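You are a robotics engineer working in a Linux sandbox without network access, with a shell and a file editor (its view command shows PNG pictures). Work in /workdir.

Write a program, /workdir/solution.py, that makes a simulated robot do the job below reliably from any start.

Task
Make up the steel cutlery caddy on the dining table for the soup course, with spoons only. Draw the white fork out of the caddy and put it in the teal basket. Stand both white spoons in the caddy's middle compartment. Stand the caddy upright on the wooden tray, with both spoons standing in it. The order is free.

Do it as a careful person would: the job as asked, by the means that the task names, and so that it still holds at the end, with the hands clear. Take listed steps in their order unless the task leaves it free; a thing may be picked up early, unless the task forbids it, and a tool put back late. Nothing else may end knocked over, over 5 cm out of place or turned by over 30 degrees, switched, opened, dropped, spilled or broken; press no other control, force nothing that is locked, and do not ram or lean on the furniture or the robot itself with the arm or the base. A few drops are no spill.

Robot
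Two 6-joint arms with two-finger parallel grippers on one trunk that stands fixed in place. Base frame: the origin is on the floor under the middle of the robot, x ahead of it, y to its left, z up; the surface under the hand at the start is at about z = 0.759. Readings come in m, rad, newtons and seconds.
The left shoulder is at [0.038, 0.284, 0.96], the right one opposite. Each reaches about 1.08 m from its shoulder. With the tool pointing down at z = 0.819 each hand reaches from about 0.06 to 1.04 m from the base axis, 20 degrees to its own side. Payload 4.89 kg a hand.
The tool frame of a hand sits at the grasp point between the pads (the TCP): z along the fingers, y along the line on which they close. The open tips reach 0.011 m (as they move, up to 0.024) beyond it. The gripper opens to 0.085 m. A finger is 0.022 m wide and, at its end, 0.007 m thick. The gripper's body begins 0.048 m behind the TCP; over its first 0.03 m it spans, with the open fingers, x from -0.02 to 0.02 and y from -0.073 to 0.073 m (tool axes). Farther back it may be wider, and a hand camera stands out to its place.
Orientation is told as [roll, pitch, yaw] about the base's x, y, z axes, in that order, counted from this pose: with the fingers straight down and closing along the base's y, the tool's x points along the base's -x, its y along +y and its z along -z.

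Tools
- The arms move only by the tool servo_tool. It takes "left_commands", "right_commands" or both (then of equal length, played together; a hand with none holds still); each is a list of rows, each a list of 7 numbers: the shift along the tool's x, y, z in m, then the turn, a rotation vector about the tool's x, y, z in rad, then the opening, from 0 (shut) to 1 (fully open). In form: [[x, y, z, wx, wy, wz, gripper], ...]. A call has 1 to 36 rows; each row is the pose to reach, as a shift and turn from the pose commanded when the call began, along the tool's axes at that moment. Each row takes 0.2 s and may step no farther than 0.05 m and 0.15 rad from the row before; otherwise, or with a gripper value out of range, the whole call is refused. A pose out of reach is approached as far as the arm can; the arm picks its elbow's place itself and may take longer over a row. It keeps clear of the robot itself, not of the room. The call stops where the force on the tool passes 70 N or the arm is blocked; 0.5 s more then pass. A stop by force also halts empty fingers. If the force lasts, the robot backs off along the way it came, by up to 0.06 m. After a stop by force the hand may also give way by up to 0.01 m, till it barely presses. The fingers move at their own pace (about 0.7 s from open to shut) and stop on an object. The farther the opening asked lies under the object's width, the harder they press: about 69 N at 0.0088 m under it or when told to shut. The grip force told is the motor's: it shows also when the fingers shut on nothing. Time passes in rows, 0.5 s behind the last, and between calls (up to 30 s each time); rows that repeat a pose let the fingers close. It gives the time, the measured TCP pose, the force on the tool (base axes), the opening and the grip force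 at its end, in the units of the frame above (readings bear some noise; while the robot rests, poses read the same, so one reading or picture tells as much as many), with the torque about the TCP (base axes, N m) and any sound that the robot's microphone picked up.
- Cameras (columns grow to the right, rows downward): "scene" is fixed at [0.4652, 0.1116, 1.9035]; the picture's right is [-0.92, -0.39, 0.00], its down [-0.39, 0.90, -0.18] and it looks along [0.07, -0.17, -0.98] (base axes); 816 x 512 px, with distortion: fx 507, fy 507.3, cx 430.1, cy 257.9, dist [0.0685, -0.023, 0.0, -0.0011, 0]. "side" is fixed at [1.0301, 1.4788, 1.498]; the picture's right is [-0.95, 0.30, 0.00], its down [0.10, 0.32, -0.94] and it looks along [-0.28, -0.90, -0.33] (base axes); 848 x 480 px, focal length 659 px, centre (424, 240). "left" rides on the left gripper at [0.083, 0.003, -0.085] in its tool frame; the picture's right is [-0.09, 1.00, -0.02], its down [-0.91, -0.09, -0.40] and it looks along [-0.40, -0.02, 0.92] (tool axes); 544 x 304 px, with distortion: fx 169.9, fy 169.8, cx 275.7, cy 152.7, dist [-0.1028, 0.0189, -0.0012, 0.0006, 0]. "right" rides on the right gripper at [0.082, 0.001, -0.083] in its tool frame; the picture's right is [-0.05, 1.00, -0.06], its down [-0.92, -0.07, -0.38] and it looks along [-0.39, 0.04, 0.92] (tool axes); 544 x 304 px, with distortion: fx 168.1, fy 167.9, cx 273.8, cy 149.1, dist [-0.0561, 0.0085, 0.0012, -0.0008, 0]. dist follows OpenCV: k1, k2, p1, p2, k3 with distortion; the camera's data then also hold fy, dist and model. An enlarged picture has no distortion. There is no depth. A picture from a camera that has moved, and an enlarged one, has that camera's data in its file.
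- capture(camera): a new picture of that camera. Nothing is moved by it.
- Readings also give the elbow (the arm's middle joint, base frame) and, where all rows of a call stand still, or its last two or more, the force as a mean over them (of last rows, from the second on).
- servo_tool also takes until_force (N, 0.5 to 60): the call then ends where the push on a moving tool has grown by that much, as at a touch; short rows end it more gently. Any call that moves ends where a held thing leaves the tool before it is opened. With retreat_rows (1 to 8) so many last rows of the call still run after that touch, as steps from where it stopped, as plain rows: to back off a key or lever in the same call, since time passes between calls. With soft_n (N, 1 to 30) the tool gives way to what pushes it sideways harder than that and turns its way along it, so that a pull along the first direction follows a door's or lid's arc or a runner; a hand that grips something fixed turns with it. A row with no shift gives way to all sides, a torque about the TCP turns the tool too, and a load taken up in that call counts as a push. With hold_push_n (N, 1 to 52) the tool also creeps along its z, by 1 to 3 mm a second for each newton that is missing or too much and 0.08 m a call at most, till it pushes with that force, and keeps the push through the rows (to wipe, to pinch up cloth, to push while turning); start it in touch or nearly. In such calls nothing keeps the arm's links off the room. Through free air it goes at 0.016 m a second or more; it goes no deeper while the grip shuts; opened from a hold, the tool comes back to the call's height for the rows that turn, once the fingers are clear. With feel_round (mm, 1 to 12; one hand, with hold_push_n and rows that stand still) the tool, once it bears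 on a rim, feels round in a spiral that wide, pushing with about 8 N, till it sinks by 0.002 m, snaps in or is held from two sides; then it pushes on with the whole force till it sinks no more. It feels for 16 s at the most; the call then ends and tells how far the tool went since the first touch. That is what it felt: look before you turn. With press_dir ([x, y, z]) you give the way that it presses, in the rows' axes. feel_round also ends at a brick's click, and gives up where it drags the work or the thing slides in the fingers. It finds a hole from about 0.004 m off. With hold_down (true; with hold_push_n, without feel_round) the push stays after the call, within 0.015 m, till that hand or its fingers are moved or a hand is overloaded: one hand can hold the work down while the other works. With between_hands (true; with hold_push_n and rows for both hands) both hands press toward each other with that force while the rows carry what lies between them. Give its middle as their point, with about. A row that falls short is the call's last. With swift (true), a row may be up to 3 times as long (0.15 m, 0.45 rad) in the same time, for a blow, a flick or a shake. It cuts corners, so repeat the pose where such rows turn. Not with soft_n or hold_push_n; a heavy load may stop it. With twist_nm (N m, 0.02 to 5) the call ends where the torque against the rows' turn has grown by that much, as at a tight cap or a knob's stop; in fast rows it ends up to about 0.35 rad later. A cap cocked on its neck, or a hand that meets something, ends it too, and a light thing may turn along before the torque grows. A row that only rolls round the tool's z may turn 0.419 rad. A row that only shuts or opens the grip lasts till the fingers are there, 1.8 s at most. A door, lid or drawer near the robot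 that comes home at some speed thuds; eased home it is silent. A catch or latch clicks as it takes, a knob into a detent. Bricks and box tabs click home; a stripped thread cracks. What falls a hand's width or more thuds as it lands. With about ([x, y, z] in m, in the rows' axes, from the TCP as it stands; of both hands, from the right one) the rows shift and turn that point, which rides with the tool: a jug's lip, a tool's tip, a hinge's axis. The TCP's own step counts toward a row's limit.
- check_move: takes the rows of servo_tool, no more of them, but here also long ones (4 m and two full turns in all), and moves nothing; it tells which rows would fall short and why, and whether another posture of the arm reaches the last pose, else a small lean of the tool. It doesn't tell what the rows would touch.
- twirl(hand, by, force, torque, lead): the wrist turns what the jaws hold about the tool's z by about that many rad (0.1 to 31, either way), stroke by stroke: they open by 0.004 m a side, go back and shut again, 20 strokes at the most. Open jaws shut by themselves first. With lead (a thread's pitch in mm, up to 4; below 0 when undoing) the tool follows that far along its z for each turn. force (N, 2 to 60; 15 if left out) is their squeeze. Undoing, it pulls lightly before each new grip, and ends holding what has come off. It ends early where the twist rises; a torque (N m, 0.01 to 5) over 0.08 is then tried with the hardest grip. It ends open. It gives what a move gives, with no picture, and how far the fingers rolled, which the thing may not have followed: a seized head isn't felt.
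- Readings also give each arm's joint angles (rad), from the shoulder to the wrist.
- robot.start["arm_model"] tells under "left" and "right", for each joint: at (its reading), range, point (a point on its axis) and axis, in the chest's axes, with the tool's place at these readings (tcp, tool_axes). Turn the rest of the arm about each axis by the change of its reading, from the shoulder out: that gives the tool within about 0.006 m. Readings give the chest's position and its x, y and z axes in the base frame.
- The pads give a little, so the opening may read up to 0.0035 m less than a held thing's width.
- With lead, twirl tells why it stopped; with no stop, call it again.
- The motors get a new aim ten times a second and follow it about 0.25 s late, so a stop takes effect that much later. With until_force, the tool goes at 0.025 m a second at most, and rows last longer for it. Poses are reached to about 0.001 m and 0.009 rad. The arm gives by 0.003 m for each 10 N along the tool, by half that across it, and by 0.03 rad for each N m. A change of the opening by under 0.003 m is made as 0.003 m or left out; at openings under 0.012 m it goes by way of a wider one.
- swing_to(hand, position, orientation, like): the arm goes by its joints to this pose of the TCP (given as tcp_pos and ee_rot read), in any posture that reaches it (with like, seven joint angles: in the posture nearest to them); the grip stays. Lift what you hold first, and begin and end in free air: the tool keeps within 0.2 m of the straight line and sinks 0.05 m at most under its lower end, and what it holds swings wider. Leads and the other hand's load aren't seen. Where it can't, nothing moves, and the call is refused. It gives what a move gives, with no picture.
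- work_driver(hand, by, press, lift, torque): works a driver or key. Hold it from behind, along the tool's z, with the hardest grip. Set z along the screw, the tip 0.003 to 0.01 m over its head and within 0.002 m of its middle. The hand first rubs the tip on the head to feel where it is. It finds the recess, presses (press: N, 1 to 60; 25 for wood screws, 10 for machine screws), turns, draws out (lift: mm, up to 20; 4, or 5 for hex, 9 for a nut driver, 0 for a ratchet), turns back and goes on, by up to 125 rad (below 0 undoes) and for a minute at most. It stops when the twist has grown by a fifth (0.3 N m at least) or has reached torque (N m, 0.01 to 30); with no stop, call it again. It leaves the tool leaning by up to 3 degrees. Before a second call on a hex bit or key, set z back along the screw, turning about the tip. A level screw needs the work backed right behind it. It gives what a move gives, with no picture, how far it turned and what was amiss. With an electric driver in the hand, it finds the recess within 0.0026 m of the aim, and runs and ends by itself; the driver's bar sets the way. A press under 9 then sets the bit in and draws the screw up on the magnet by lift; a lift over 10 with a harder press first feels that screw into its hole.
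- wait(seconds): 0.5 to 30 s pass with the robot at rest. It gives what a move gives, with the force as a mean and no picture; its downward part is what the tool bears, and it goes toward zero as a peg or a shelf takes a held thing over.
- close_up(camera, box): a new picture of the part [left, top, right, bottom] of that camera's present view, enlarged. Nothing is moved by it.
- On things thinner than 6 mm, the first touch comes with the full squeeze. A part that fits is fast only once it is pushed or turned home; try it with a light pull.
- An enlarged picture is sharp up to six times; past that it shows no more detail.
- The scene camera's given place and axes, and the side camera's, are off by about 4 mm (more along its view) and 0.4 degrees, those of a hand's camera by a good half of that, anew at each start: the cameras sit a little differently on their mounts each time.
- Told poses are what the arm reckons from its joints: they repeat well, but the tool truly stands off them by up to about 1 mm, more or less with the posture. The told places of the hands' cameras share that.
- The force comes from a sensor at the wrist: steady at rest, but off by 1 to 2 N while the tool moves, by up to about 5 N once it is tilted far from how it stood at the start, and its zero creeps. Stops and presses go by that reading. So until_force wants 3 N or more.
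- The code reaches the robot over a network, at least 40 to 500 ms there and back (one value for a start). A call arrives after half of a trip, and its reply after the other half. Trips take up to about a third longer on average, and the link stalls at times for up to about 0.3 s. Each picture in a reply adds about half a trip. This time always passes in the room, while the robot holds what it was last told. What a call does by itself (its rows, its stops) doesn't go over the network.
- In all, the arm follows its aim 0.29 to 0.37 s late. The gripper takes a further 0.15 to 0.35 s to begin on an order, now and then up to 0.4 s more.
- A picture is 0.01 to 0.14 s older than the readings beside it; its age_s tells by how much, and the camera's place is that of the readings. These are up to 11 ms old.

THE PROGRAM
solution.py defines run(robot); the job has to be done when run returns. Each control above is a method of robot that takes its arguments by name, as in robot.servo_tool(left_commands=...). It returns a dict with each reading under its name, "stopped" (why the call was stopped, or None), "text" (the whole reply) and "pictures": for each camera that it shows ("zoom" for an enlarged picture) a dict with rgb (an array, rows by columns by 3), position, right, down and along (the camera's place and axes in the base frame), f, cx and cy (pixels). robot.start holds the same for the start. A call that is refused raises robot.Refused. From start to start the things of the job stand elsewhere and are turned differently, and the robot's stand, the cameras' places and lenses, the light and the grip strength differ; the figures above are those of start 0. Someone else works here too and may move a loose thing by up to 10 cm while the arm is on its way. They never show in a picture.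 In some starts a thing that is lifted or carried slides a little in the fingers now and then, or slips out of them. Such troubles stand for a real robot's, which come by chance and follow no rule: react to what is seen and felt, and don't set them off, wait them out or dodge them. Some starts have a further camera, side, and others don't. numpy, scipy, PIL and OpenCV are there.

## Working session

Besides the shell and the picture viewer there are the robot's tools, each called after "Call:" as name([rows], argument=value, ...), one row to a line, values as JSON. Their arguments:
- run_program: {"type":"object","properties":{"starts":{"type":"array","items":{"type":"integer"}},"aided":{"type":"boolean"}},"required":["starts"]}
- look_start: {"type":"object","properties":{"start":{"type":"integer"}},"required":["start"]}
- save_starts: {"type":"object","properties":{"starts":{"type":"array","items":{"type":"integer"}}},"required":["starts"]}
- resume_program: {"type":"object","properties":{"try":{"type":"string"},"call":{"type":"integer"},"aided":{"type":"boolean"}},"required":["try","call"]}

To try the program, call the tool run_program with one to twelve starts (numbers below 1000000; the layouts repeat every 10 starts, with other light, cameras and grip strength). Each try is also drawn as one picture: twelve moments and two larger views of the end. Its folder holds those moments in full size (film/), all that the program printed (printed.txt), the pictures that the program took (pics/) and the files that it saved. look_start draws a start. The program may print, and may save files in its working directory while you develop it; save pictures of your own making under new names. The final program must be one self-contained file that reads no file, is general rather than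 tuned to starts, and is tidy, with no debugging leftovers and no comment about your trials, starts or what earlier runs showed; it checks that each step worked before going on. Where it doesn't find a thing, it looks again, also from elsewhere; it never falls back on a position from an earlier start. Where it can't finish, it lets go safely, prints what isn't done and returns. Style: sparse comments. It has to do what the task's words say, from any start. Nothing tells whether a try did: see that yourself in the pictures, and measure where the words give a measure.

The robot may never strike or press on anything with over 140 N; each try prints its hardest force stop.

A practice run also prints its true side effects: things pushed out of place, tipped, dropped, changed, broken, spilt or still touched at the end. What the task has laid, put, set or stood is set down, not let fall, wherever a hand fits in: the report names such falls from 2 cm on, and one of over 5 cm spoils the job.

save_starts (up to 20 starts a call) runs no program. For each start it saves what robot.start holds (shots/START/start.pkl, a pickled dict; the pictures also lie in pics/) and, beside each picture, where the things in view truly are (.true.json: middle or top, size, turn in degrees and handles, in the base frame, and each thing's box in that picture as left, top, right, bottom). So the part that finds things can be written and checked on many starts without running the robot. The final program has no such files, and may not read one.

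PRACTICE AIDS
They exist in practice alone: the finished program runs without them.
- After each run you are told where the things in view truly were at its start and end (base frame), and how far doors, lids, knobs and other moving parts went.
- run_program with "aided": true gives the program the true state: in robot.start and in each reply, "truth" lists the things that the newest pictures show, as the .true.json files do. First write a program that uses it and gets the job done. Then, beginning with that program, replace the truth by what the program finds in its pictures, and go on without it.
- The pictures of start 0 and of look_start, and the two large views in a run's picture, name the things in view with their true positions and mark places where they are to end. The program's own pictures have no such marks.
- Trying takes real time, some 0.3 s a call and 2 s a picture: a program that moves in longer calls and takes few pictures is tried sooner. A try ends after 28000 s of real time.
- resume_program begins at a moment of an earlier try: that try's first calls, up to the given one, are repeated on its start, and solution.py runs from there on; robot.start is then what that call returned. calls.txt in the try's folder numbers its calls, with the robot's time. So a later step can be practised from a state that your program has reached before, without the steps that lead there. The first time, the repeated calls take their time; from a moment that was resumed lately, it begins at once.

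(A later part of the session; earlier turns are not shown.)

```bash
cd /workdir && ls && ls src src_v1 && wc -l src/*.py && cat build.sh && cat src/head.py src/things.py
```

```text
__pycache__
build.sh
ih.py
mont.py
pf.py
pics
pv.py
rep.py
runs
shots
show.sh
solution.py
sp.py
src
src_v0
src_v1
start0
t1.py
t2.py
t3.py
t4.py
t5.py
t6.py
truth.py
util.py
v
w.py
src:
arm.py
dbg.py
e1.py
e2.py
e3.py
e4.py
e5.py
e6.py
find.py
head.py
job.py
plan.py
things.py
view.py

src_v1:
arm.py
dbg.py
e1.py
e2.py
e3.py
e4.py
e5.py
e6.py
find.py
head.py
job.py
plan.py
things.py
view.py
  134 src/arm.py
   51 src/dbg.py
   28 src/e1.py
   60 src/e2.py
   66 src/e3.py
   38 src/e4.py
   23 src/e5.py
   57 src/e6.py
  215 src/find.py
   83 src/head.py
  471 src/job.py
  191 src/plan.py
  288 src/things.py
  209 src/view.py
 1914 total
#!/bin/sh
cd /workdir; cat src/head.py src/things.py src/view.py src/find.py src/arm.py src/plan.py src/job.py src/dbg.py $@ > solution.py; python3 -m py_compile solution.py
"""Make up the cutlery caddy: fork into the basket, spoons into the middle compartment, caddy onto the tray."""
import functools
import heapq
import itertools
from collections import Counter, namedtuple

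import cv2
import numpy as np
from scipy.spatial.transform import Rotation

UP = np.array([0.0, 0.0, 1.0])
FINGERS_DOWN = np.diag([-1.0, 1.0, -1.0])
FULL_OPEN = 0.085
TABLE_HEIGHT = 0.76
rad = np.radians


class Setback(Exception):
    """A step did not work out; the table has to be looked over again."""


# ---------------------------------------------------------------- geometry

def unit(v):
    return v / (np.linalg.norm(v, axis=-1, keepdims=True) + 1e-12)


def turn(vector):
    return cv2.Rodrigues(np.asarray(vector, float))[0]


def turn_vector(matrix):
    return Rotation.from_matrix(matrix).as_rotvec()


def wrap(angle):
    return (angle + np.pi) % (2 * np.pi) - np.pi


def heading(angle):
    return np.array([np.cos(angle), np.sin(angle), 0.0])


def pose(position=(0, 0, 0), axes=np.eye(3)):
    out = np.eye(4)
    out[:3, :3], out[:3, 3] = axes, position
    return out


def flat_pose(x, y, z, yaw):
    return pose((x, y, z), turn(UP * yaw))


def yaw_of(frame):
    return np.arctan2(frame[1, 0], frame[0, 0])


def inverse(frame):
    return pose(-frame[:3, 3] @ frame[:3, :3], frame[:3, :3].T)


def apply(frame, points):
    return np.asarray(points) @ frame[:3, :3].T + frame[:3, 3]


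def shifted(frame, shift):
    return pose(frame[:3, 3] + shift, frame[:3, :3])


def backed(tool, distance):
    return shifted(tool, -distance * tool[:3, 2])


def tool_axes(yaw, lean=(0, 0, 0)):
    return turn(UP * yaw) @ turn(lean) @ FINGERS_DOWN


def yaw_and_lean(axes):
    hinge = np.array([axes[1, 2], -axes[0, 2], 0.0])
    lean = unit(hinge) * np.arctan2(np.linalg.norm(hinge), -axes[2, 2])
    yaw = yaw_of(turn(-lean) @ axes @ FINGERS_DOWN)
    return yaw, lean @ turn(UP * yaw)


def chain(start, end, radius, count):
    """Balls (x, y, z, radius) along a line."""
    return np.column_stack([np.linspace(start, end, count), np.full(count, radius)])


def place_balls(frame, balls):
    return np.column_stack([apply(frame, balls[:, :3]), balls[:, 3]])


def lowest(balls):
    return np.min(balls[:, 2] - balls[:, 3])


def gap(thing, balls):
    return np.min(thing.distance(balls[:, :3]) - balls[:, 3])


def beyond(*overhangs):
    """Signed distance to a block, from how far a point lies past each of its faces."""
    overhangs = np.array(overhangs)
    return np.linalg.norm(np.maximum(overhangs, 0), axis=0) + np.minimum(overhangs.max(axis=0), 0)


# ---------------------------------------------------------------- the things

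def brightness(rgb):
    return rgb.mean(axis=-1)


def colour_balance(rgb, more, less):
    return 100 * (rgb[..., more] - rgb[..., less]) / (rgb[..., more] + rgb[..., less] + 12)


class Vessel:
    """An open box. Its frame lies at the middle of its foot, x along its length."""

    SIGNED, CONTRAST = True, 2.0

    def __init__(self, frame, size=None):
        self.frame = frame
        self.size = np.array(self.SIZE if size is None else size)

    def at(self, frame):
        return type(self)(frame, self.size)

    def outside(self, local):
        """How far points of its own frame lie outside its outline, seen from above."""
        half = self.size / 2 - self.CORNER
        return beyond(np.abs(local[..., 0]) - half[0], np.abs(local[..., 1]) - half[1]) - self.CORNER

    def covers(self, points, margin=0.0):
        return self.outside(apply(inverse(self.frame), points)) < margin

    def rim_height(self, local):
        return np.full(len(local), self.size[2])

    def distance(self, points):
        local = apply(inverse(self.frame), points)
        outside = self.outside(local)
        return beyond(np.abs(outside + self.WALL / 2) - self.WALL / 2, local[:, 2] - self.rim_height(local))

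    def rim(self, count=96, inset=0.0):
        """Points round the rim in its own frame, counter-clockwise."""
        half, radius = self.size / 2 - self.CORNER, self.CORNER - inset
        path = np.array([half * np.sign(heading(rad(quarter + 45))) + radius * heading(rad(quarter + step))
                         for quarter in range(0, 360, 90) for step in range(0, 91, 10)])
        points = resample(path, count)
        points[:, 2] = self.rim_height(points)
        return points

    def outline(self, eye):
        """Where its colour ends as seen from the eye: at the rim, or lower on the walls that face the eye."""
        top, low = self.rim(), self.rim(inset=self.LIP)
        low[:, 2] = self.size[2] - self.SKIRT
        along = tangents(top * (1, 1, 0))
        outward = np.cross(along, UP)
        sight = apply(inverse(self.frame), eye) - top
        facing = np.sum(outward * sight, axis=1) / sight[:, 2] > self.LIP / self.SKIRT
        return np.where(facing[:, None], low, top), along

    def corners(self, margin=0.0, low=0.0, high=0.0):
        half = self.size / 2 + margin
        box = itertools.product((-half[0], half[0]), (-half[1], half[1]), (low, self.size[2] + high))
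        return apply(self.frame, list(box))

    def strayed(self, other):
        return np.linalg.norm(self.corners() - self.at(other.frame).corners(), axis=1).max()


class Caddy(Vessel):
    NAME = "caddy"
    SIZE, CORNER, WALL, FLOOR, SKIRT, LIP = (0.184, 0.090, 0.125), 0.022, 0.0045, 0.009, 0.006, 0.0
    DIVIDER, DIVIDER_DROP = 0.0285, 0.012
    BERTH = 0.025

    @staticmethod
    def tint(rgb):
        grey = brightness(rgb)
        return -60 * np.sqrt(np.maximum(grey / np.percentile(grey, 92), 0.12))

    @staticmethod
    def mask(rgb):
        grey = brightness(rgb)
        return grey < 0.2 * np.percentile(grey[::4, ::4], 90)

    def distance(self, points):
        local = apply(inverse(self.frame), points)
        divider = beyond(np.abs(np.abs(local[:, 0]) - self.DIVIDER) - 0.0015, np.abs(local[:, 1]) - self.size[1] / 2,
                         local[:, 2] - self.size[2] + self.DIVIDER_DROP)
        return np.minimum(super().distance(points), divider)

    def compartment(self, local):
        """-1 or 1 for the ends, 0 for the middle."""
        return np.sign(local[..., 0]) * (np.abs(local[..., 0]) > self.DIVIDER)

    def shows(self, local, eye):
        """Whether points of its own frame can be seen from the eye, past its walls and dividers."""
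        sight = apply(inverse(self.frame), eye) - local
        sight = sight / sight[..., 2:]
        depth = self.size[2] - local[..., 2:]
        through_rim = (depth[..., 0] < 0) | (self.outside(local + sight * depth) < -self.WALL)
        over_dividers = local + sight * np.maximum(depth - self.DIVIDER_DROP, 0)
        return through_rim & (self.compartment(over_dividers) == self.compartment(local))

    def balls(self):
        ring = self.rim(48, 0.005)[:, :2]
        return np.array([[*p, z, 0.005] for z in np.linspace(0.005, self.size[2] - 0.005, 4) for p in ring])


class Basket(Vessel):
    NAME = "basket"
    SIZE, CORNER, WALL, FLOOR, SKIRT, LIP = (0.208, 0.128, 0.115), 0.019, 0.0065, 0.004, 0.112, 0.004

    @staticmethod
    def tint(rgb):
        return np.clip(colour_balance(rgb, 1, 0), 0, 32)

    @staticmethod
    def mask(rgb):
        return (Basket.tint(rgb) > 14) & (rgb[..., 2] > 0.8 * rgb[..., 1]) & (rgb[..., 2] < 1.55 * rgb[..., 1])


class Tray(Vessel):
    NAME = "tray"
    SIZE, CORNER, WALL, FLOOR, SKIRT, LIP = (0.46, 0.305, 0.04), 0.002, 0.011, 0.009, 0.04, 0.0
    HANDLE = 0.018

    @staticmethod
    def tint(rgb):
        return np.clip(colour_balance(rgb, 0, 2), 0, 24)

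    @staticmethod
    def mask(rgb):
        return Tray.tint(rgb) > 16

    def rim_height(self, local):
        at_end = np.abs(local[:, 0]) > self.size[0] / 2 - 0.05
        return self.size[2] + self.HANDLE * at_end * np.clip((self.size[1] / 2 - np.abs(local[:, 1])) / 0.07, 0, 1)


def resample(path, count):
    """Evenly spaced points on a closed path."""
    path = np.vstack([path, path[:1]])
    length = np.concatenate([[0], np.cumsum(np.linalg.norm(np.diff(path, axis=0), axis=1))])
    marks = np.linspace(0, length[-1], count, endpoint=False)
    return np.column_stack([np.interp(marks, length, column) for column in path.T])


def tangents(path):
    return unit(np.roll(path, -1, axis=0) - np.roll(path, 1, axis=0))


class Piece:
    """A piece of cutlery. Its frame lies under the end of its handle, x towards its head, z out of its hollow side.

    EDGE is half of its outline and ARCH the height of that outline, both in mm from the handle's end.
    """

    SIGNED, CONTRAST = False, 0.3
    BERTH = 0.008
    tint = staticmethod(brightness)

    def __init__(self, frame, match=0.0):
        self.frame, self.match = frame, match

    def at(self, frame):
        return type(self)(frame, self.match)

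    @classmethod
    def spine(cls, along):
        along = np.asarray(along)
        return np.stack([along, 0 * along, np.interp(along, *np.transpose(cls.ARCH) / 1000)], axis=-1)

    @classmethod
    def width(cls, along):
        edge = np.array(cls.EDGE) / 1000
        return 2 * np.interp(along, *edge[:edge[:, 0].argmax() + 1].T)

    @classmethod
    @functools.lru_cache(maxsize=None)
    def outline(cls, count=140):
        half = np.array(cls.EDGE) / 1000
        flat = resample(np.vstack([half, half[::-1] * (1, -1)]), count)
        points = cls.spine(flat[:, 0]) + np.outer(flat[:, 1], (0, 1, 0))
        return points, tangents(points)

    @classmethod
    @functools.lru_cache(maxsize=None)
    def surface(cls):
        """Points spread over its neck and head, and the share of that area for which each stands."""
        along, across = np.repeat(np.linspace(0.08, cls.LENGTH - 0.003, 15), 4), np.tile((-0.4, -0.13, 0.13, 0.4), 15)
        width = cls.width(along)
        return cls.spine(along) + np.outer(across * width, (0, 1, 0)), width / width.sum()

    @classmethod
    @functools.lru_cache(maxsize=None)
    def balls(cls):
        keel = chain((cls.HEAD - 0.008, 0, 0.0015), (cls.HEAD + 0.008, 0, 0.0015), 0.0012, 4)
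        return np.vstack([np.column_stack([cls.outline(70)[0], np.full(70, 0.0012)]), keel])

    @classmethod
    def face_down(cls):
        """Its frame when it lies hollow side down, in the frame that it has hollow side up."""
        axes = turn((0, cls.FACE_DOWN_SLOPE, 0)) @ np.diag([1.0, -1.0, -1.0])
        return pose((0, 0, 0.0012 - (cls.outline()[0] @ axes[2]).min()), axes)

    @classmethod
    def faces(cls):
        return np.eye(4), cls.face_down()

    def lying_face(self):
        return self.faces()[int(self.frame[2, 2] < 0)]

    def point(self, along):
        return apply(self.frame, self.spine(along))

    def points(self, count=40):
        return apply(self.frame, self.outline(count)[0])

    def distance(self, points):
        local = apply(inverse(self.frame), points)
        along = np.clip(local[:, 0], 0, self.LENGTH)
        off = np.abs(local - self.spine(along))
        return beyond(off[:, 0], off[:, 1] - self.width(along) / 2, off[:, 2] - 0.0015)


class Spoon(Piece):
    NAME = "spoon"
    LENGTH, HEAD, FACE_DOWN_SLOPE = 0.157, 0.130, -0.02
    EDGE = ((0, 0), (1.5, 3.5), (4, 5.4), (8, 6.3), (15, 6.4), (35, 6), (60, 5), (85, 3.9), (98, 4), (103, 4.7),
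            (107, 7.5), (112, 12), (116, 14.3), (120, 15.8), (125, 16.8), (130, 17.1), (138, 16.2), (146, 13),
            (153, 7.8), (156, 3.5), (157, 0))
    ARCH = ((0, 1.2), (16, 2), (41, 4.8), (66, 7.9), (85, 9.6), (97, 9.7), (106, 9.1), (130, 10), (157, 11.1))


class Fork(Piece):
    NAME = "fork"
    LENGTH, HEAD, FACE_DOWN_SLOPE = 0.164, 0.130, -0.088
    EDGE = ((0, 0), (1.5, 3.8), (4, 5.7), (9, 6.6), (15, 6.7), (35, 6.2), (60, 5), (85, 3.7), (95, 3.7), (103, 4.6),
            (108, 7.2), (114, 10.2), (121, 11.9), (130, 12.3), (140, 11.7), (152, 10.7), (164, 8.7), (150, 7.2),
            (128, 7.3), (128, 5.6), (150, 4.8), (164, 2.8), (150, 1.1), (128, 0.8))
    ARCH = ((0, 1.8), (30, 3.7), (60, 7.3), (85, 9.4), (97, 9.1), (105, 6.4), (118, 4), (128, 3.4), (140, 3.6),
            (153, 5.8), (164, 10.7))


def tip_reach(opening):
    """How far the finger tips stand out beyond the TCP."""
    return np.sqrt(0.057 ** 2 - (opening / 2 - 0.006) ** 2) - 0.033


@functools.lru_cache(maxsize=None)
def hand_balls(opening):
    """The gripper and its camera as balls in the tool frame."""
    half, tip = opening / 2, tip_reach(opening)
    knuckle = [np.interp(opening, (0, 0.035, 0.085), v) for v in ((0.056, 0.061, 0.063), (-0.064, -0.073, -0.088))]
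    finger = [chain((x, half + 0.0035, tip - inset), (x, half + 0.0035, tip - 0.036), 0.0035, 8)
              for x, inset in ((0.0025, 0.0035), (0.0075, 0.004))]
    finger += [chain((0.004, half + 0.009, tip - 0.011), (0.004, half + 0.009, tip - 0.04), 0.0045, 6),
               chain((0.007, half + 0.007, tip - 0.045), (0.007, half + 0.026, tip - 0.051), 0.006, 4),
               chain((0.01, half + 0.007, tip - 0.052), (0.014, 0.013, -0.077), 0.0065, 7),
               chain((0.009, half + 0.026, tip - 0.051), (0.009, *knuckle), 0.007, 13),
               chain((0, 0.01, -0.064), (0, 0.027, -0.083), 0.015, 3)]
    body = [[*(0.0275 * heading(a) - 0.112 * UP), 0.01] for a in np.arange(0, 6.2, 0.45)]
    return np.vstack([np.vstack(finger) * (x, y, 1, 1) for x in (1, -1) for y in (1, -1)] + [
        body, chain((0, 0, -0.14), (0, 0, -0.26), 0.041, 7), chain((-0.04, 0, -0.097), (-0.04, 0, -0.107), 0.023, 2),
        chain((0.045, 0, -0.118), (0.065, 0, -0.108), 0.009, 3), [[0.081, 0, -0.1, 0.022]]])
```

```bash
cd /workdir && cat src/view.py src/find.py
```

```text
# ---------------------------------------------------------------- pictures

class View:
    """A picture without distortion, with the place of its camera."""

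    DIRECTIONS = 16

    def __init__(self, rgb, eye, axes, focal, centre, clear=None):
        self.rgb, self.eye, self.axes, self.focal, self.centre = rgb, eye, axes, focal, np.asarray(centre, float)
        self.shape = np.array(rgb.shape[1::-1])
        self.clear = np.ones(rgb.shape[:2], np.uint8) if clear is None else clear
        self.maps = {}

    @classmethod
    def of(cls, picture):
        axes = np.column_stack([picture[k] for k in ("right", "down", "along")])
        return cls(np.asarray(picture["rgb"], np.float32), np.array(picture["position"]), axes, picture["f"],
                   (picture["cx"] - 0.5, picture["cy"] - 0.5))

    def project(self, points):
        local = (points - self.eye) @ self.axes
        return self.centre + self.focal * local[..., :2] / np.maximum(local[..., 2:], 0.01)

    def holds(self, pixels):
        return np.all((pixels >= 1) & (pixels <= self.shape - 2), axis=-1) & (self.sample(self.clear, pixels) > 0)

    def sample(self, image, pixels):
        pixels = np.rint(np.clip(pixels, 0, self.shape - 1)).astype(int)
        return image[pixels[..., 1], pixels[..., 0]]

    def cover(self, balls):
        """Mark what these balls hide."""
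        depths = (balls[:, :3] - self.eye) @ self.axes[:, 2]
        for (x, y), depth, radius in zip(self.project(balls[:, :3]), depths, balls[:, 3]):
            if depth > 2 * radius + 0.01:
                cv2.circle(self.clear, (int(x), int(y)), int((radius + 0.001) * self.focal / depth), 0, -1)

    def pixel_size(self, point):
        return abs((point - self.eye) @ self.axes[:, 2]) / self.focal

    def colours(self, points):
        """The colours at a grid of points, and which of the points are in view."""
        pixels = self.project(points).astype(np.float32)
        return cv2.remap(self.rgb, pixels, None, cv2.INTER_LINEAR, borderMode=cv2.BORDER_REPLICATE), self.holds(pixels)

    def crop(self, points, margin):
        pixels, pad = self.project(points), margin / self.pixel_size(points.mean(axis=0))
        low = np.clip(pixels.min(axis=0) - pad, 0, self.shape - 16).astype(int)
        high = np.clip(pixels.max(axis=0) + pad, low + 16, self.shape).astype(int)
        box = np.s_[low[1]:high[1], low[0]:high[0]]
        return View(self.rgb[box], self.eye, self.axes, self.focal, self.centre - low, self.clear[box])

    def moved(self, motion):
        return View(self.rgb, apply(motion, self.eye), motion[:3, :3] @ self.axes, self.focal, self.centre, self.clear)

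    def edge_distances(self, kind):
        """For each direction of falling tint, the distance in pixels to the nearest such edge."""
        if kind.tint not in self.maps:
            image = cv2.GaussianBlur(kind.tint(self.rgb).astype(np.float32), (0, 0), 1.0)
            dx, dy = (cv2.Sobel(image, cv2.CV_32F, i, 1 - i) / 8 for i in (1, 0))
            level = max(3.6 * np.median(np.append(np.hypot(dx, dy)[self.clear > 0], 0)), kind.CONTRAST)
            edges = cv2.Canny((100 * dx).astype(np.int16), (100 * dy).astype(np.int16), 60 * level, 100 * level,
                              L2gradient=True)
            rows, columns = np.nonzero(edges)
            angle = np.arctan2(-dy[rows, columns], -dx[rows, columns])
            maps = []
            for k in range(self.DIRECTIONS if kind.SIGNED else self.DIRECTIONS // 2):
                agree = np.cos(angle - 2 * np.pi * k / self.DIRECTIONS)
                keep = (agree if kind.SIGNED else np.abs(agree)) > np.cos(2 * np.pi / self.DIRECTIONS)
                blank = np.ones(edges.shape, np.uint8)
                blank[rows[keep], columns[keep]] = 0
                maps.append(np.minimum(cv2.distanceTransform(blank, cv2.DIST_L2, 3), 500))
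            self.maps[kind.tint] = np.array(maps)
        return self.maps[kind.tint]

    def edge_match(self, kind, points, along, slop):
        """How well each outline point lies on an edge (0..1), and how much outline it stands for in the picture."""
        pixels = self.project(points)
        step = self.project(points + 0.001 * along) - pixels
        maps = self.edge_distances(kind)
        direction = np.rint(np.arctan2(step[..., 0], -step[..., 1]) * self.DIRECTIONS / (2 * np.pi)).astype(int)
        seen = self.holds(pixels)
        pixels = np.clip(pixels, 0, self.shape - 2)
        column, row = np.moveaxis(pixels.astype(int), -1, 0)
        right, down = np.moveaxis(pixels % 1, -1, 0)
        flat, at = maps.ravel(), (direction % len(maps) * self.shape[1] + row) * self.shape[0] + column
        upper, lower = (flat[i] * (1 - right) + flat[i + 1] * right for i in (at, at + self.shape[0]))
        size = self.pixel_size(points.reshape(-1, 3)[0])
        match = 1 / (1 + ((upper * (1 - down) + lower * down) / max(slop / size, 1.6)) ** 2)
        return match, seen * np.hypot(step[..., 0], step[..., 1]) * size / 0.001

    def visible(self, points):
        return 1.0

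    def whiteness(self, kind, frames):
        return 0.0


class Peek(View):
    """A view into the caddy, in the caddy's own frame, where cutlery shows white on black."""

    def __init__(self, view, caddy):
        view = view.crop(caddy.corners(low=0.1, high=0.04), 0.015).moved(inverse(caddy.frame))
        super().__init__(view.rgb, view.eye, view.axes, view.focal, view.centre, view.clear)
        self.caddy = caddy.at(np.eye(4))
        self.step = self.pixel_size(UP * caddy.size[2])
        grey = cv2.GaussianBlur(brightness(self.rgb), (0, 0), 1.0)
        grey /= np.percentile(grey, 97)
        inside = self.filled(caddy.rim(inset=0.003)) * self.clear
        white = cv2.morphologyEx(inside * (grey > 0.36), cv2.MORPH_OPEN, self.brush(0.0045))
        self.content = white.astype(float) - inside * (grey < 0.2)
        self.unclaimed = np.ones_like(inside)

    def crop(self, points, margin):
        return self

    def brush(self, width):
        return cv2.getStructuringElement(cv2.MORPH_ELLIPSE, (int(width / self.step) | 1,) * 2)

    def filled(self, outline):
        return cv2.fillPoly(np.zeros(self.shape[::-1], np.uint8), [np.rint(self.project(outline)).astype(np.int32)], 1)

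    def claim(self, pieces):
        """Leave out of account what these pieces cover."""
        self.unclaimed[:] = 1
        for piece in pieces:
            self.unclaimed *= 1 - cv2.dilate(self.filled(piece.points(140)), self.brush(0.005))

    def unclaimed_white(self):
        return np.sum(self.unclaimed * (self.content > 0)) * self.step ** 2

    def visible(self, points):
        lit = np.clip(points[..., 2] / 0.1, 0.2, 1) ** 2
        return lit * self.caddy.shows(points, self.eye) * self.sample(self.unclaimed, self.project(points))

    def whiteness(self, kind, frames):
        surface, area = kind.surface()
        points = spread_out(frames, surface, surface)[0]
        facing = np.abs(np.sum(unit(self.eye - points) * frames[:, None, :3, 2], axis=-1))
        return (self.sample(self.content, self.project(points)) * self.visible(points) * np.maximum(facing, 0.2)) @ area


class Cameras:
    def __init__(self, robot, arms):
        self.robot, self.arms = robot, {arm.name: arm for arm in arms}
        self.data = robot.start["pictures"]
        self.mounts, self.errors = {}, {}
        for name, picture in self.data.items():
            view = View.of(picture)
            self.mounts[name] = inverse(self.carrier(name)) @ pose(view.eye, view.axes)

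    def carrier(self, name):
        return self.arms[name].tool if name in self.arms else np.eye(4)

    def pixels(self, name, points):
        data = self.data[name]
        local = apply(inverse(self.carrier(name) @ self.mounts[name]), points)
        ray = np.clip(local[:, :2] / np.maximum(local[:, 2:], 0.01), -1.7, 1.7)
        k1, k2 = data.get("dist", (0, 0))[:2]
        square = np.minimum(np.sum(ray ** 2, axis=1, keepdims=True), (data["cx"] / data["f"]) ** 2 * 1.4)
        return (data["cx"], data["cy"]) + data["f"] * ray * (1 + k1 * square + k2 * square ** 2)

    def part(self, name, low, high):
        box = [int(v) for v in (*low, *high)]
        view = View.of(self.robot.close_up(camera=name, box=box)["pictures"]["zoom"])
        view.eye = view.eye + self.carrier(name)[:3, :3] @ self.errors.get(name, np.zeros(3))
        for arm in self.arms.values():
            view.cover(arm.balls(arm.tool, arm.width))
        return view

    def bounds(self, name, points, margin):
        points = np.asarray(points)
        pixels = self.pixels(name, np.vstack([points + s * margin for s in np.vstack([np.eye(3), -np.eye(3)])]))
        shape = np.array(self.data[name]["rgb"].shape[1::-1])
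        low, high = np.clip(pixels.min(axis=0), 0, shape), np.clip(pixels.max(axis=0), 0, shape)
        half = np.maximum(high - low, shape / 6) / 2
        middle = np.clip((low + high) / 2, half, shape - half)
        return middle - half, middle + half

    def close_up(self, name, points, margin=0.015):
        return self.part(name, *self.bounds(name, points, margin))

    def calibrate(self, arm):
        """Correct the place of a hand's camera by its own open fingers."""
        if arm.name not in self.errors and arm.width > FULL_OPEN - 0.001:
            pads = apply(arm.tool, list(itertools.product((-0.011, 0.011), (-0.055, 0.055), (-0.015, 0.012))))
            view = self.close_up(arm.name, pads, 0.005)
            view.clear[:] = 1
            error, share = camera_error(view, arm.tool)
            DBG("calibrate", arm.name, error, share)
            if share > 0.58:
                self.errors[arm.name] = error

    def panorama(self, name):
        """The whole view at twice the detail, joined from four enlarged quarters."""
        data = self.data[name]
        shape = np.array(data["rgb"].shape[1::-1])
        focal, centre = 2 * data["f"], 2 * np.array([data["cx"], data["cy"]])
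        total, weight = np.zeros((*2 * shape[::-1], 3), np.float32), np.zeros(2 * shape[::-1], np.float32)
        for corner in itertools.product((0, 0.46), repeat=2):
            tile = self.part(name, shape * corner, shape * corner + 0.54 * shape)
            scale = focal / tile.focal
            warp = np.column_stack([scale * np.eye(2), centre - scale * tile.centre])
            feather = np.outer(np.bartlett(tile.shape[1]), np.bartlett(tile.shape[0])).astype(np.float32)
            total += cv2.warpAffine(tile.rgb * feather[..., None], warp, tuple(2 * shape))
            weight += cv2.warpAffine(feather, warp, tuple(2 * shape))
        return View(total / (weight[..., None] + 1e-9), tile.eye, tile.axes, focal, centre, np.uint8(weight > 0))


# ---------------------------------------------------------------- finding things

def search(score, spread, slop, rounds=14, count=260, start=None):
    """Maximise score(guesses, slop) with a shrinking cloud of guesses while the tolerated slop narrows."""
    random = np.random.default_rng(0)
    spread = np.asarray(spread, float)
    best = np.zeros(len(spread)) if start is None else start
    mean, shape = best, np.diag(spread)
    for now in np.geomspace(slop, 0.0003, rounds):
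        guesses = mean + random.standard_normal((count, len(shape))) @ shape
        guesses[0], guesses[1] = best, mean
        elite = guesses[np.argsort(-score(guesses, now))[:count // 9]]
        best, previous, mean = elite[0], mean, elite.mean(axis=0)
        shape = np.vstack([1.15 * (elite - (mean + previous) / 2) / np.sqrt(len(elite)), 0.015 * np.diag(spread)])
    return best


def varied(frame, guesses, pivot):
    """The frame shifted by guesses[:, :3] and turned by guesses[:, 3:6] about a pivot, all in its own axes."""
    steps = np.tile(np.eye(4), (len(guesses), 1, 1))
    steps[:, :3, :3] = Rotation.from_rotvec(guesses[:, 3:6]).as_matrix()
    steps[:, :3, 3] = guesses[:, :3] + pivot - steps[:, :3, :3] @ pivot
    return frame @ steps


def spread_out(frames, points, along):
    axes = frames[:, :3, :3].transpose(0, 2, 1)
    return points @ axes + frames[:, None, :3, 3], along @ axes


def fit_vessel(vessel, views, shift=0.008, lift=0.0, spin=0.05, stretch=0.0, tilt=0.0):
    """Lay the vessel's outline on the edges of the views. Gives the vessel and the share of its outline found."""
    views = [view.crop(vessel.corners(), 0.03 + 3 * shift) for view in views]
    outlines = [vessel.outline(view.eye) for view in views]
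    spread = np.array([shift, shift, lift, tilt, tilt, spin, stretch, stretch])

    def shares(guesses, slop):
        frames = varied(vessel.frame, guesses, vessel.size * UP)
        scale = np.column_stack([1 + guesses[:, 6:], np.ones(len(guesses))])[:, None]
        found = seen = 0
        for view, (points, along) in zip(views, outlines):
            match, weight = view.edge_match(vessel, *spread_out(frames, points * scale, along), slop)
            found, seen = found + (match * (weight > 0)).mean(axis=1), seen + (weight > 0).mean(axis=1)
        return found / len(views), seen / len(views)

    def score(guesses, slop):
        found, seen = shares(guesses, slop)
        return found - 0.4 * seen - 0.002 * np.sum((guesses / (spread + 1e-9)) ** 2, axis=1)

    best = search(score, spread, shift)[None]
    found, seen = shares(best, 0.001)
    fitted = type(vessel)(varied(vessel.frame, best, vessel.size * UP)[0], vessel.size * (*1 + best[0, 6:], 1))
    return fitted, found[0] / max(seen[0], 0.4)


def plan_view(view, height, step):
    """The space in reach as seen straight from above: its points, their colours and which are in view."""
    x, y = np.meshgrid(np.arange(0.12, 1.4, step), np.arange(-0.75, 0.75, step))
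    points = np.dstack([x, y, np.full(x.shape, height)])
    return (points, *view.colours(points))


def peaks(scores, count, apart):
    scores = scores.copy()
    for _ in range(count):
        row, column = np.unravel_index(scores.argmax(), scores.shape)
        yield row, column
        cv2.circle(scores, (int(column), int(row)), int(apart), float(scores.min()), -1)


def spot_vessel(vessel, view, level, stretch=0.0):
    """Search a whole view for the vessel, by a patch of its colour and size and then by its outline."""
    step = 0.005
    points, colours, seen = plan_view(view, level + vessel.size[2] - vessel.SKIRT / 3, step)
    patch = np.where(seen, vessel.mask(colours), 0.3).astype(np.float32)
    span = np.arange(-1, 1.001, step / (0.6 * vessel.size[0] + 0.05)) * (0.6 * vessel.size[0] + 0.05)
    around = np.dstack([*np.meshgrid(span, span), np.zeros((len(span),) * 2)])
    yaws, scores = rad(np.arange(0, 180, 7.5)), []
    for yaw in yaws:
        outside = vessel.outside(around @ turn(UP * yaw))
        inner, ring = outside < 0, (outside > 0.01) & (outside < 0.04)
        scores.append(cv2.filter2D(patch, -1, (inner / inner.sum() - ring / ring.sum()).astype(np.float32)))
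    best, which = np.max(scores, axis=0), np.argmax(scores, axis=0)
    finds = [(0.0, None)]
    for at in peaks(best, 3, 0.1 / step):
        if best[at] > max(0.35, 0.7 * best.max()):
            guess = vessel.at(flat_pose(*points[at][:2], level, yaws[which[at]]))
            found, share = fit_vessel(guess, [view], 0.012, 0.0, 0.1, max(stretch, 0.01))
            finds.append((share * best[at], found if stretch else vessel.at(found.frame)))
    score, found = max(finds, key=lambda find: find[0])
    return found if score > 0.25 else None


def piece_evidence(kind, frames, views, slop, count=140):
    """For each frame: how much of the piece is found less how much is missed, and the share of its outline found."""
    points, along = spread_out(frames, *kind.outline(count))
    found = shown = white = 0
    for view in views:
        match, weight = view.edge_match(kind, points, along, slop)
        weight = weight * view.visible(points)
        found, shown = found + (match * weight).mean(axis=1), shown + weight.mean(axis=1)
        white = white + view.whiteness(kind, frames)
    return (found - 0.35 * shown + 0.3 * white) / len(views), found / (shown + 0.02)


def fit_piece(piece, views, shift, spin, pivot=None):
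    """Lay the piece's outline on the edges of the views; shift and spin tell how far off it may be, in its own axes."""
    views = [view.crop(piece.points(), 0.025 + 3 * max(shift)) for view in views]
    spread, pivot = np.array([*shift, *spin]), piece.spine(piece.HEAD if pivot is None else pivot)

    def score(guesses, slop):
        evidence = piece_evidence(piece, varied(piece.frame, guesses, pivot), views, slop)[0]
        return evidence - 0.003 * np.sum((guesses / (spread + 1e-9)) ** 2, axis=1)

    frames = varied(piece.frame, search(score, spread, max(0.003, 0.6 * max(shift)), count=400)[None], pivot)
    return type(piece)(frames[0], piece_evidence(piece, frames, views, 0.0007)[1][0])


def spot_lying(kind, view, level, count):
    """The likeliest places in a whole view where such a piece lies flat."""
    step = 0.0015
    points, colours, seen = plan_view(view, level + 0.007, step)
    maps = View(colours, UP, np.eye(3), 1, (0, 0), np.uint8(seen)).edge_distances(kind)[:, ::2, ::2]
    maps = seen[::2, ::2] / (1 + (maps / 2.2) ** 2)
    maps = np.array([m - cv2.blur(m, (21, 21)) for m in maps])
    pad, (rows, columns) = 32, maps.shape[1:]
    maps = np.pad((100 * maps).astype(np.int16), ((0, 0), (pad, pad), (pad, pad)))
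    outline, along = (part[::3] for part in kind.outline(150))
    best, yaws = np.zeros((rows, columns), np.int16), np.zeros((rows, columns))
    for yaw in rad(np.arange(0, 360, 4)):
        offsets = np.rint((outline - (kind.LENGTH / 2, 0, 0)) @ turn(-UP * yaw) / (2 * step)).astype(int) + pad
        normals = np.arctan2(along[:, 1], along[:, 0]) + yaw + np.pi / 2
        total = np.zeros_like(best)
        for (x, y, _), k in zip(offsets, np.rint(normals * len(maps) / np.pi).astype(int) % len(maps)):
            total += maps[k, y:y + rows, x:x + columns]
        yaws[total > best] = yaw
        best = np.maximum(best, total)
    return [kind(flat_pose(*points[2 * r, 2 * c, :2], level, yaws[r, c]) @ pose((-kind.LENGTH / 2, 0, 0)),
                 best[r, c] / 100 / len(outline)) for r, c in peaks(best, count, 0.02 / step)]


def fit_lying(kind, bed, view, shift=0.006, spin=0.07):
    """The best fit of such a piece lying about this flat frame, on either face."""
    fits = [fit_piece(kind(bed @ face), [view], (shift, shift, 0.0005), (0.04, 0.01, spin), kind.LENGTH / 2)
            for face in (np.eye(4), kind.face_down())]
    return fits[1] if fits[1].match > fits[0].match + 0.02 else fits[0]


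def standing_frames(guesses):
    """Frames of a piece in the caddy, from its foot (x, y), its place at the rim's height (x, y) and its roll."""
    count = len(guesses)
    foot = np.column_stack([guesses[:, :2], np.full(count, Caddy.FLOOR)])
    axis = unit(np.column_stack([guesses[:, 2:4], np.full(count, Caddy.SIZE[2])]) - foot)
    across = unit(np.cross(np.column_stack([np.cos(guesses[:, 4]), np.sin(guesses[:, 4]), np.zeros(count)]), axis))
    frames = np.tile(np.eye(4), (count, 1, 1))
    frames[:, :3] = np.stack([axis, across, np.cross(axis, across), foot], axis=-1)
    return frames


def spot_standing(kind, compartment, peeks):
    """The best fit of such a piece standing head up in one compartment, and the evidence for it."""
    middle, half = np.array([0.059 * compartment, 0] * 2 + [0]), np.array([0.027, 0.04, 0.034, 0.05, np.pi])

    def score(guesses, slop, count=140):
        outside = np.maximum(np.abs(guesses - middle) - half, 0)[:, :4].sum(axis=1)
        return piece_evidence(kind, standing_frames(guesses), peeks, slop, count)[0] - 10 * outside

    guesses = middle + half * np.random.default_rng(0).uniform(-1, 1, (12000, 5))
    white = sum(peek.whiteness(kind, standing_frames(guesses)) for peek in peeks) / len(peeks)
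    if white.max() < 0.04:
        return 0.0, None
    guesses = guesses[np.argsort(-white)[:1500]]
    guesses, finds = guesses[np.argsort(-score(guesses, 0.003, 60))], []
    while len(finds) < 5 and len(guesses):
        finds.append(search(score, (0.012, 0.012, 0.004, 0.004, 0.3), 0.003, 12, 200, guesses[0]))
        apart = np.linalg.norm(guesses[:, 2:4] - guesses[0, 2:4], axis=1)
        guesses = guesses[(apart > 0.014) | (np.abs(wrap(guesses[:, 4] - guesses[0, 4])) > 1.0)]
    frames = standing_frames(np.array(finds))
    evidence, share = piece_evidence(kind, frames, peeks, 0.0007)
    return evidence.max(), kind(frames[evidence.argmax()], share[evidence.argmax()])


def caddy_contents(kinds, peeks):
    """Which of these pieces stand in the caddy, in its own frame: the fewest that account for the white in it."""
    kinds, pieces = list(kinds), []
    while kinds and max(peek.unclaimed_white() for peek in peeks) > 0.009 ** 2:
        finds = [spot_standing(kind, place, peeks) for kind in dict.fromkeys(kinds) for place in (-1, 0, 1)]
        evidence, piece = max(finds, key=lambda find: find[0])
        DBG("contents", [round(p.unclaimed_white() * 1e6) for p in peeks], ["%.2f" % f[0] for f in finds], piece and piece.match)
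        if evidence < 0.08:
            break
        pieces.append(piece)
        kinds.remove(type(piece))
        for peek in peeks:
            peek.claim(pieces)
    return pieces


def camera_error(view, tool):
    """The shift, in tool axes, that puts a hand's camera where the open finger pads show it to be."""
    inner, outer, tip, root = FULL_OPEN / 2, FULL_OPEN / 2 + 0.0072, 0.0113, -0.0262
    lines = np.array([((-0.011, inner, root), (-0.011, inner, tip - 0.004)), ((-0.007, inner, tip), (0.007, inner, tip)),
                      ((0.011, outer, root), (0.011, outer, tip - 0.004)), ((0.011, inner, root), (0.011, outer, root)),
                      ((0.0098, inner, tip - 0.0012), (0.0098, outer, tip - 0.0012)),
                      ((-0.011, inner, root), (0.011, inner, root))])
    lines = np.vstack([lines, lines * (1, -1, 1)])
    points = np.vstack([np.linspace(*line, 12)[1:-1] for line in lines])
    along = np.repeat(unit(lines[:, 1] - lines[:, 0]), 10, axis=0) @ tool[:3, :3].T

    def share(shifts, slop):
        return view.edge_match(Piece, apply(tool, points - shifts[:, None]), along, slop)[0].mean(axis=1)

    best = search(share, [0.003] * 3, 0.001, count=900)
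    return best, share(best[None], 0.0)[0]
```

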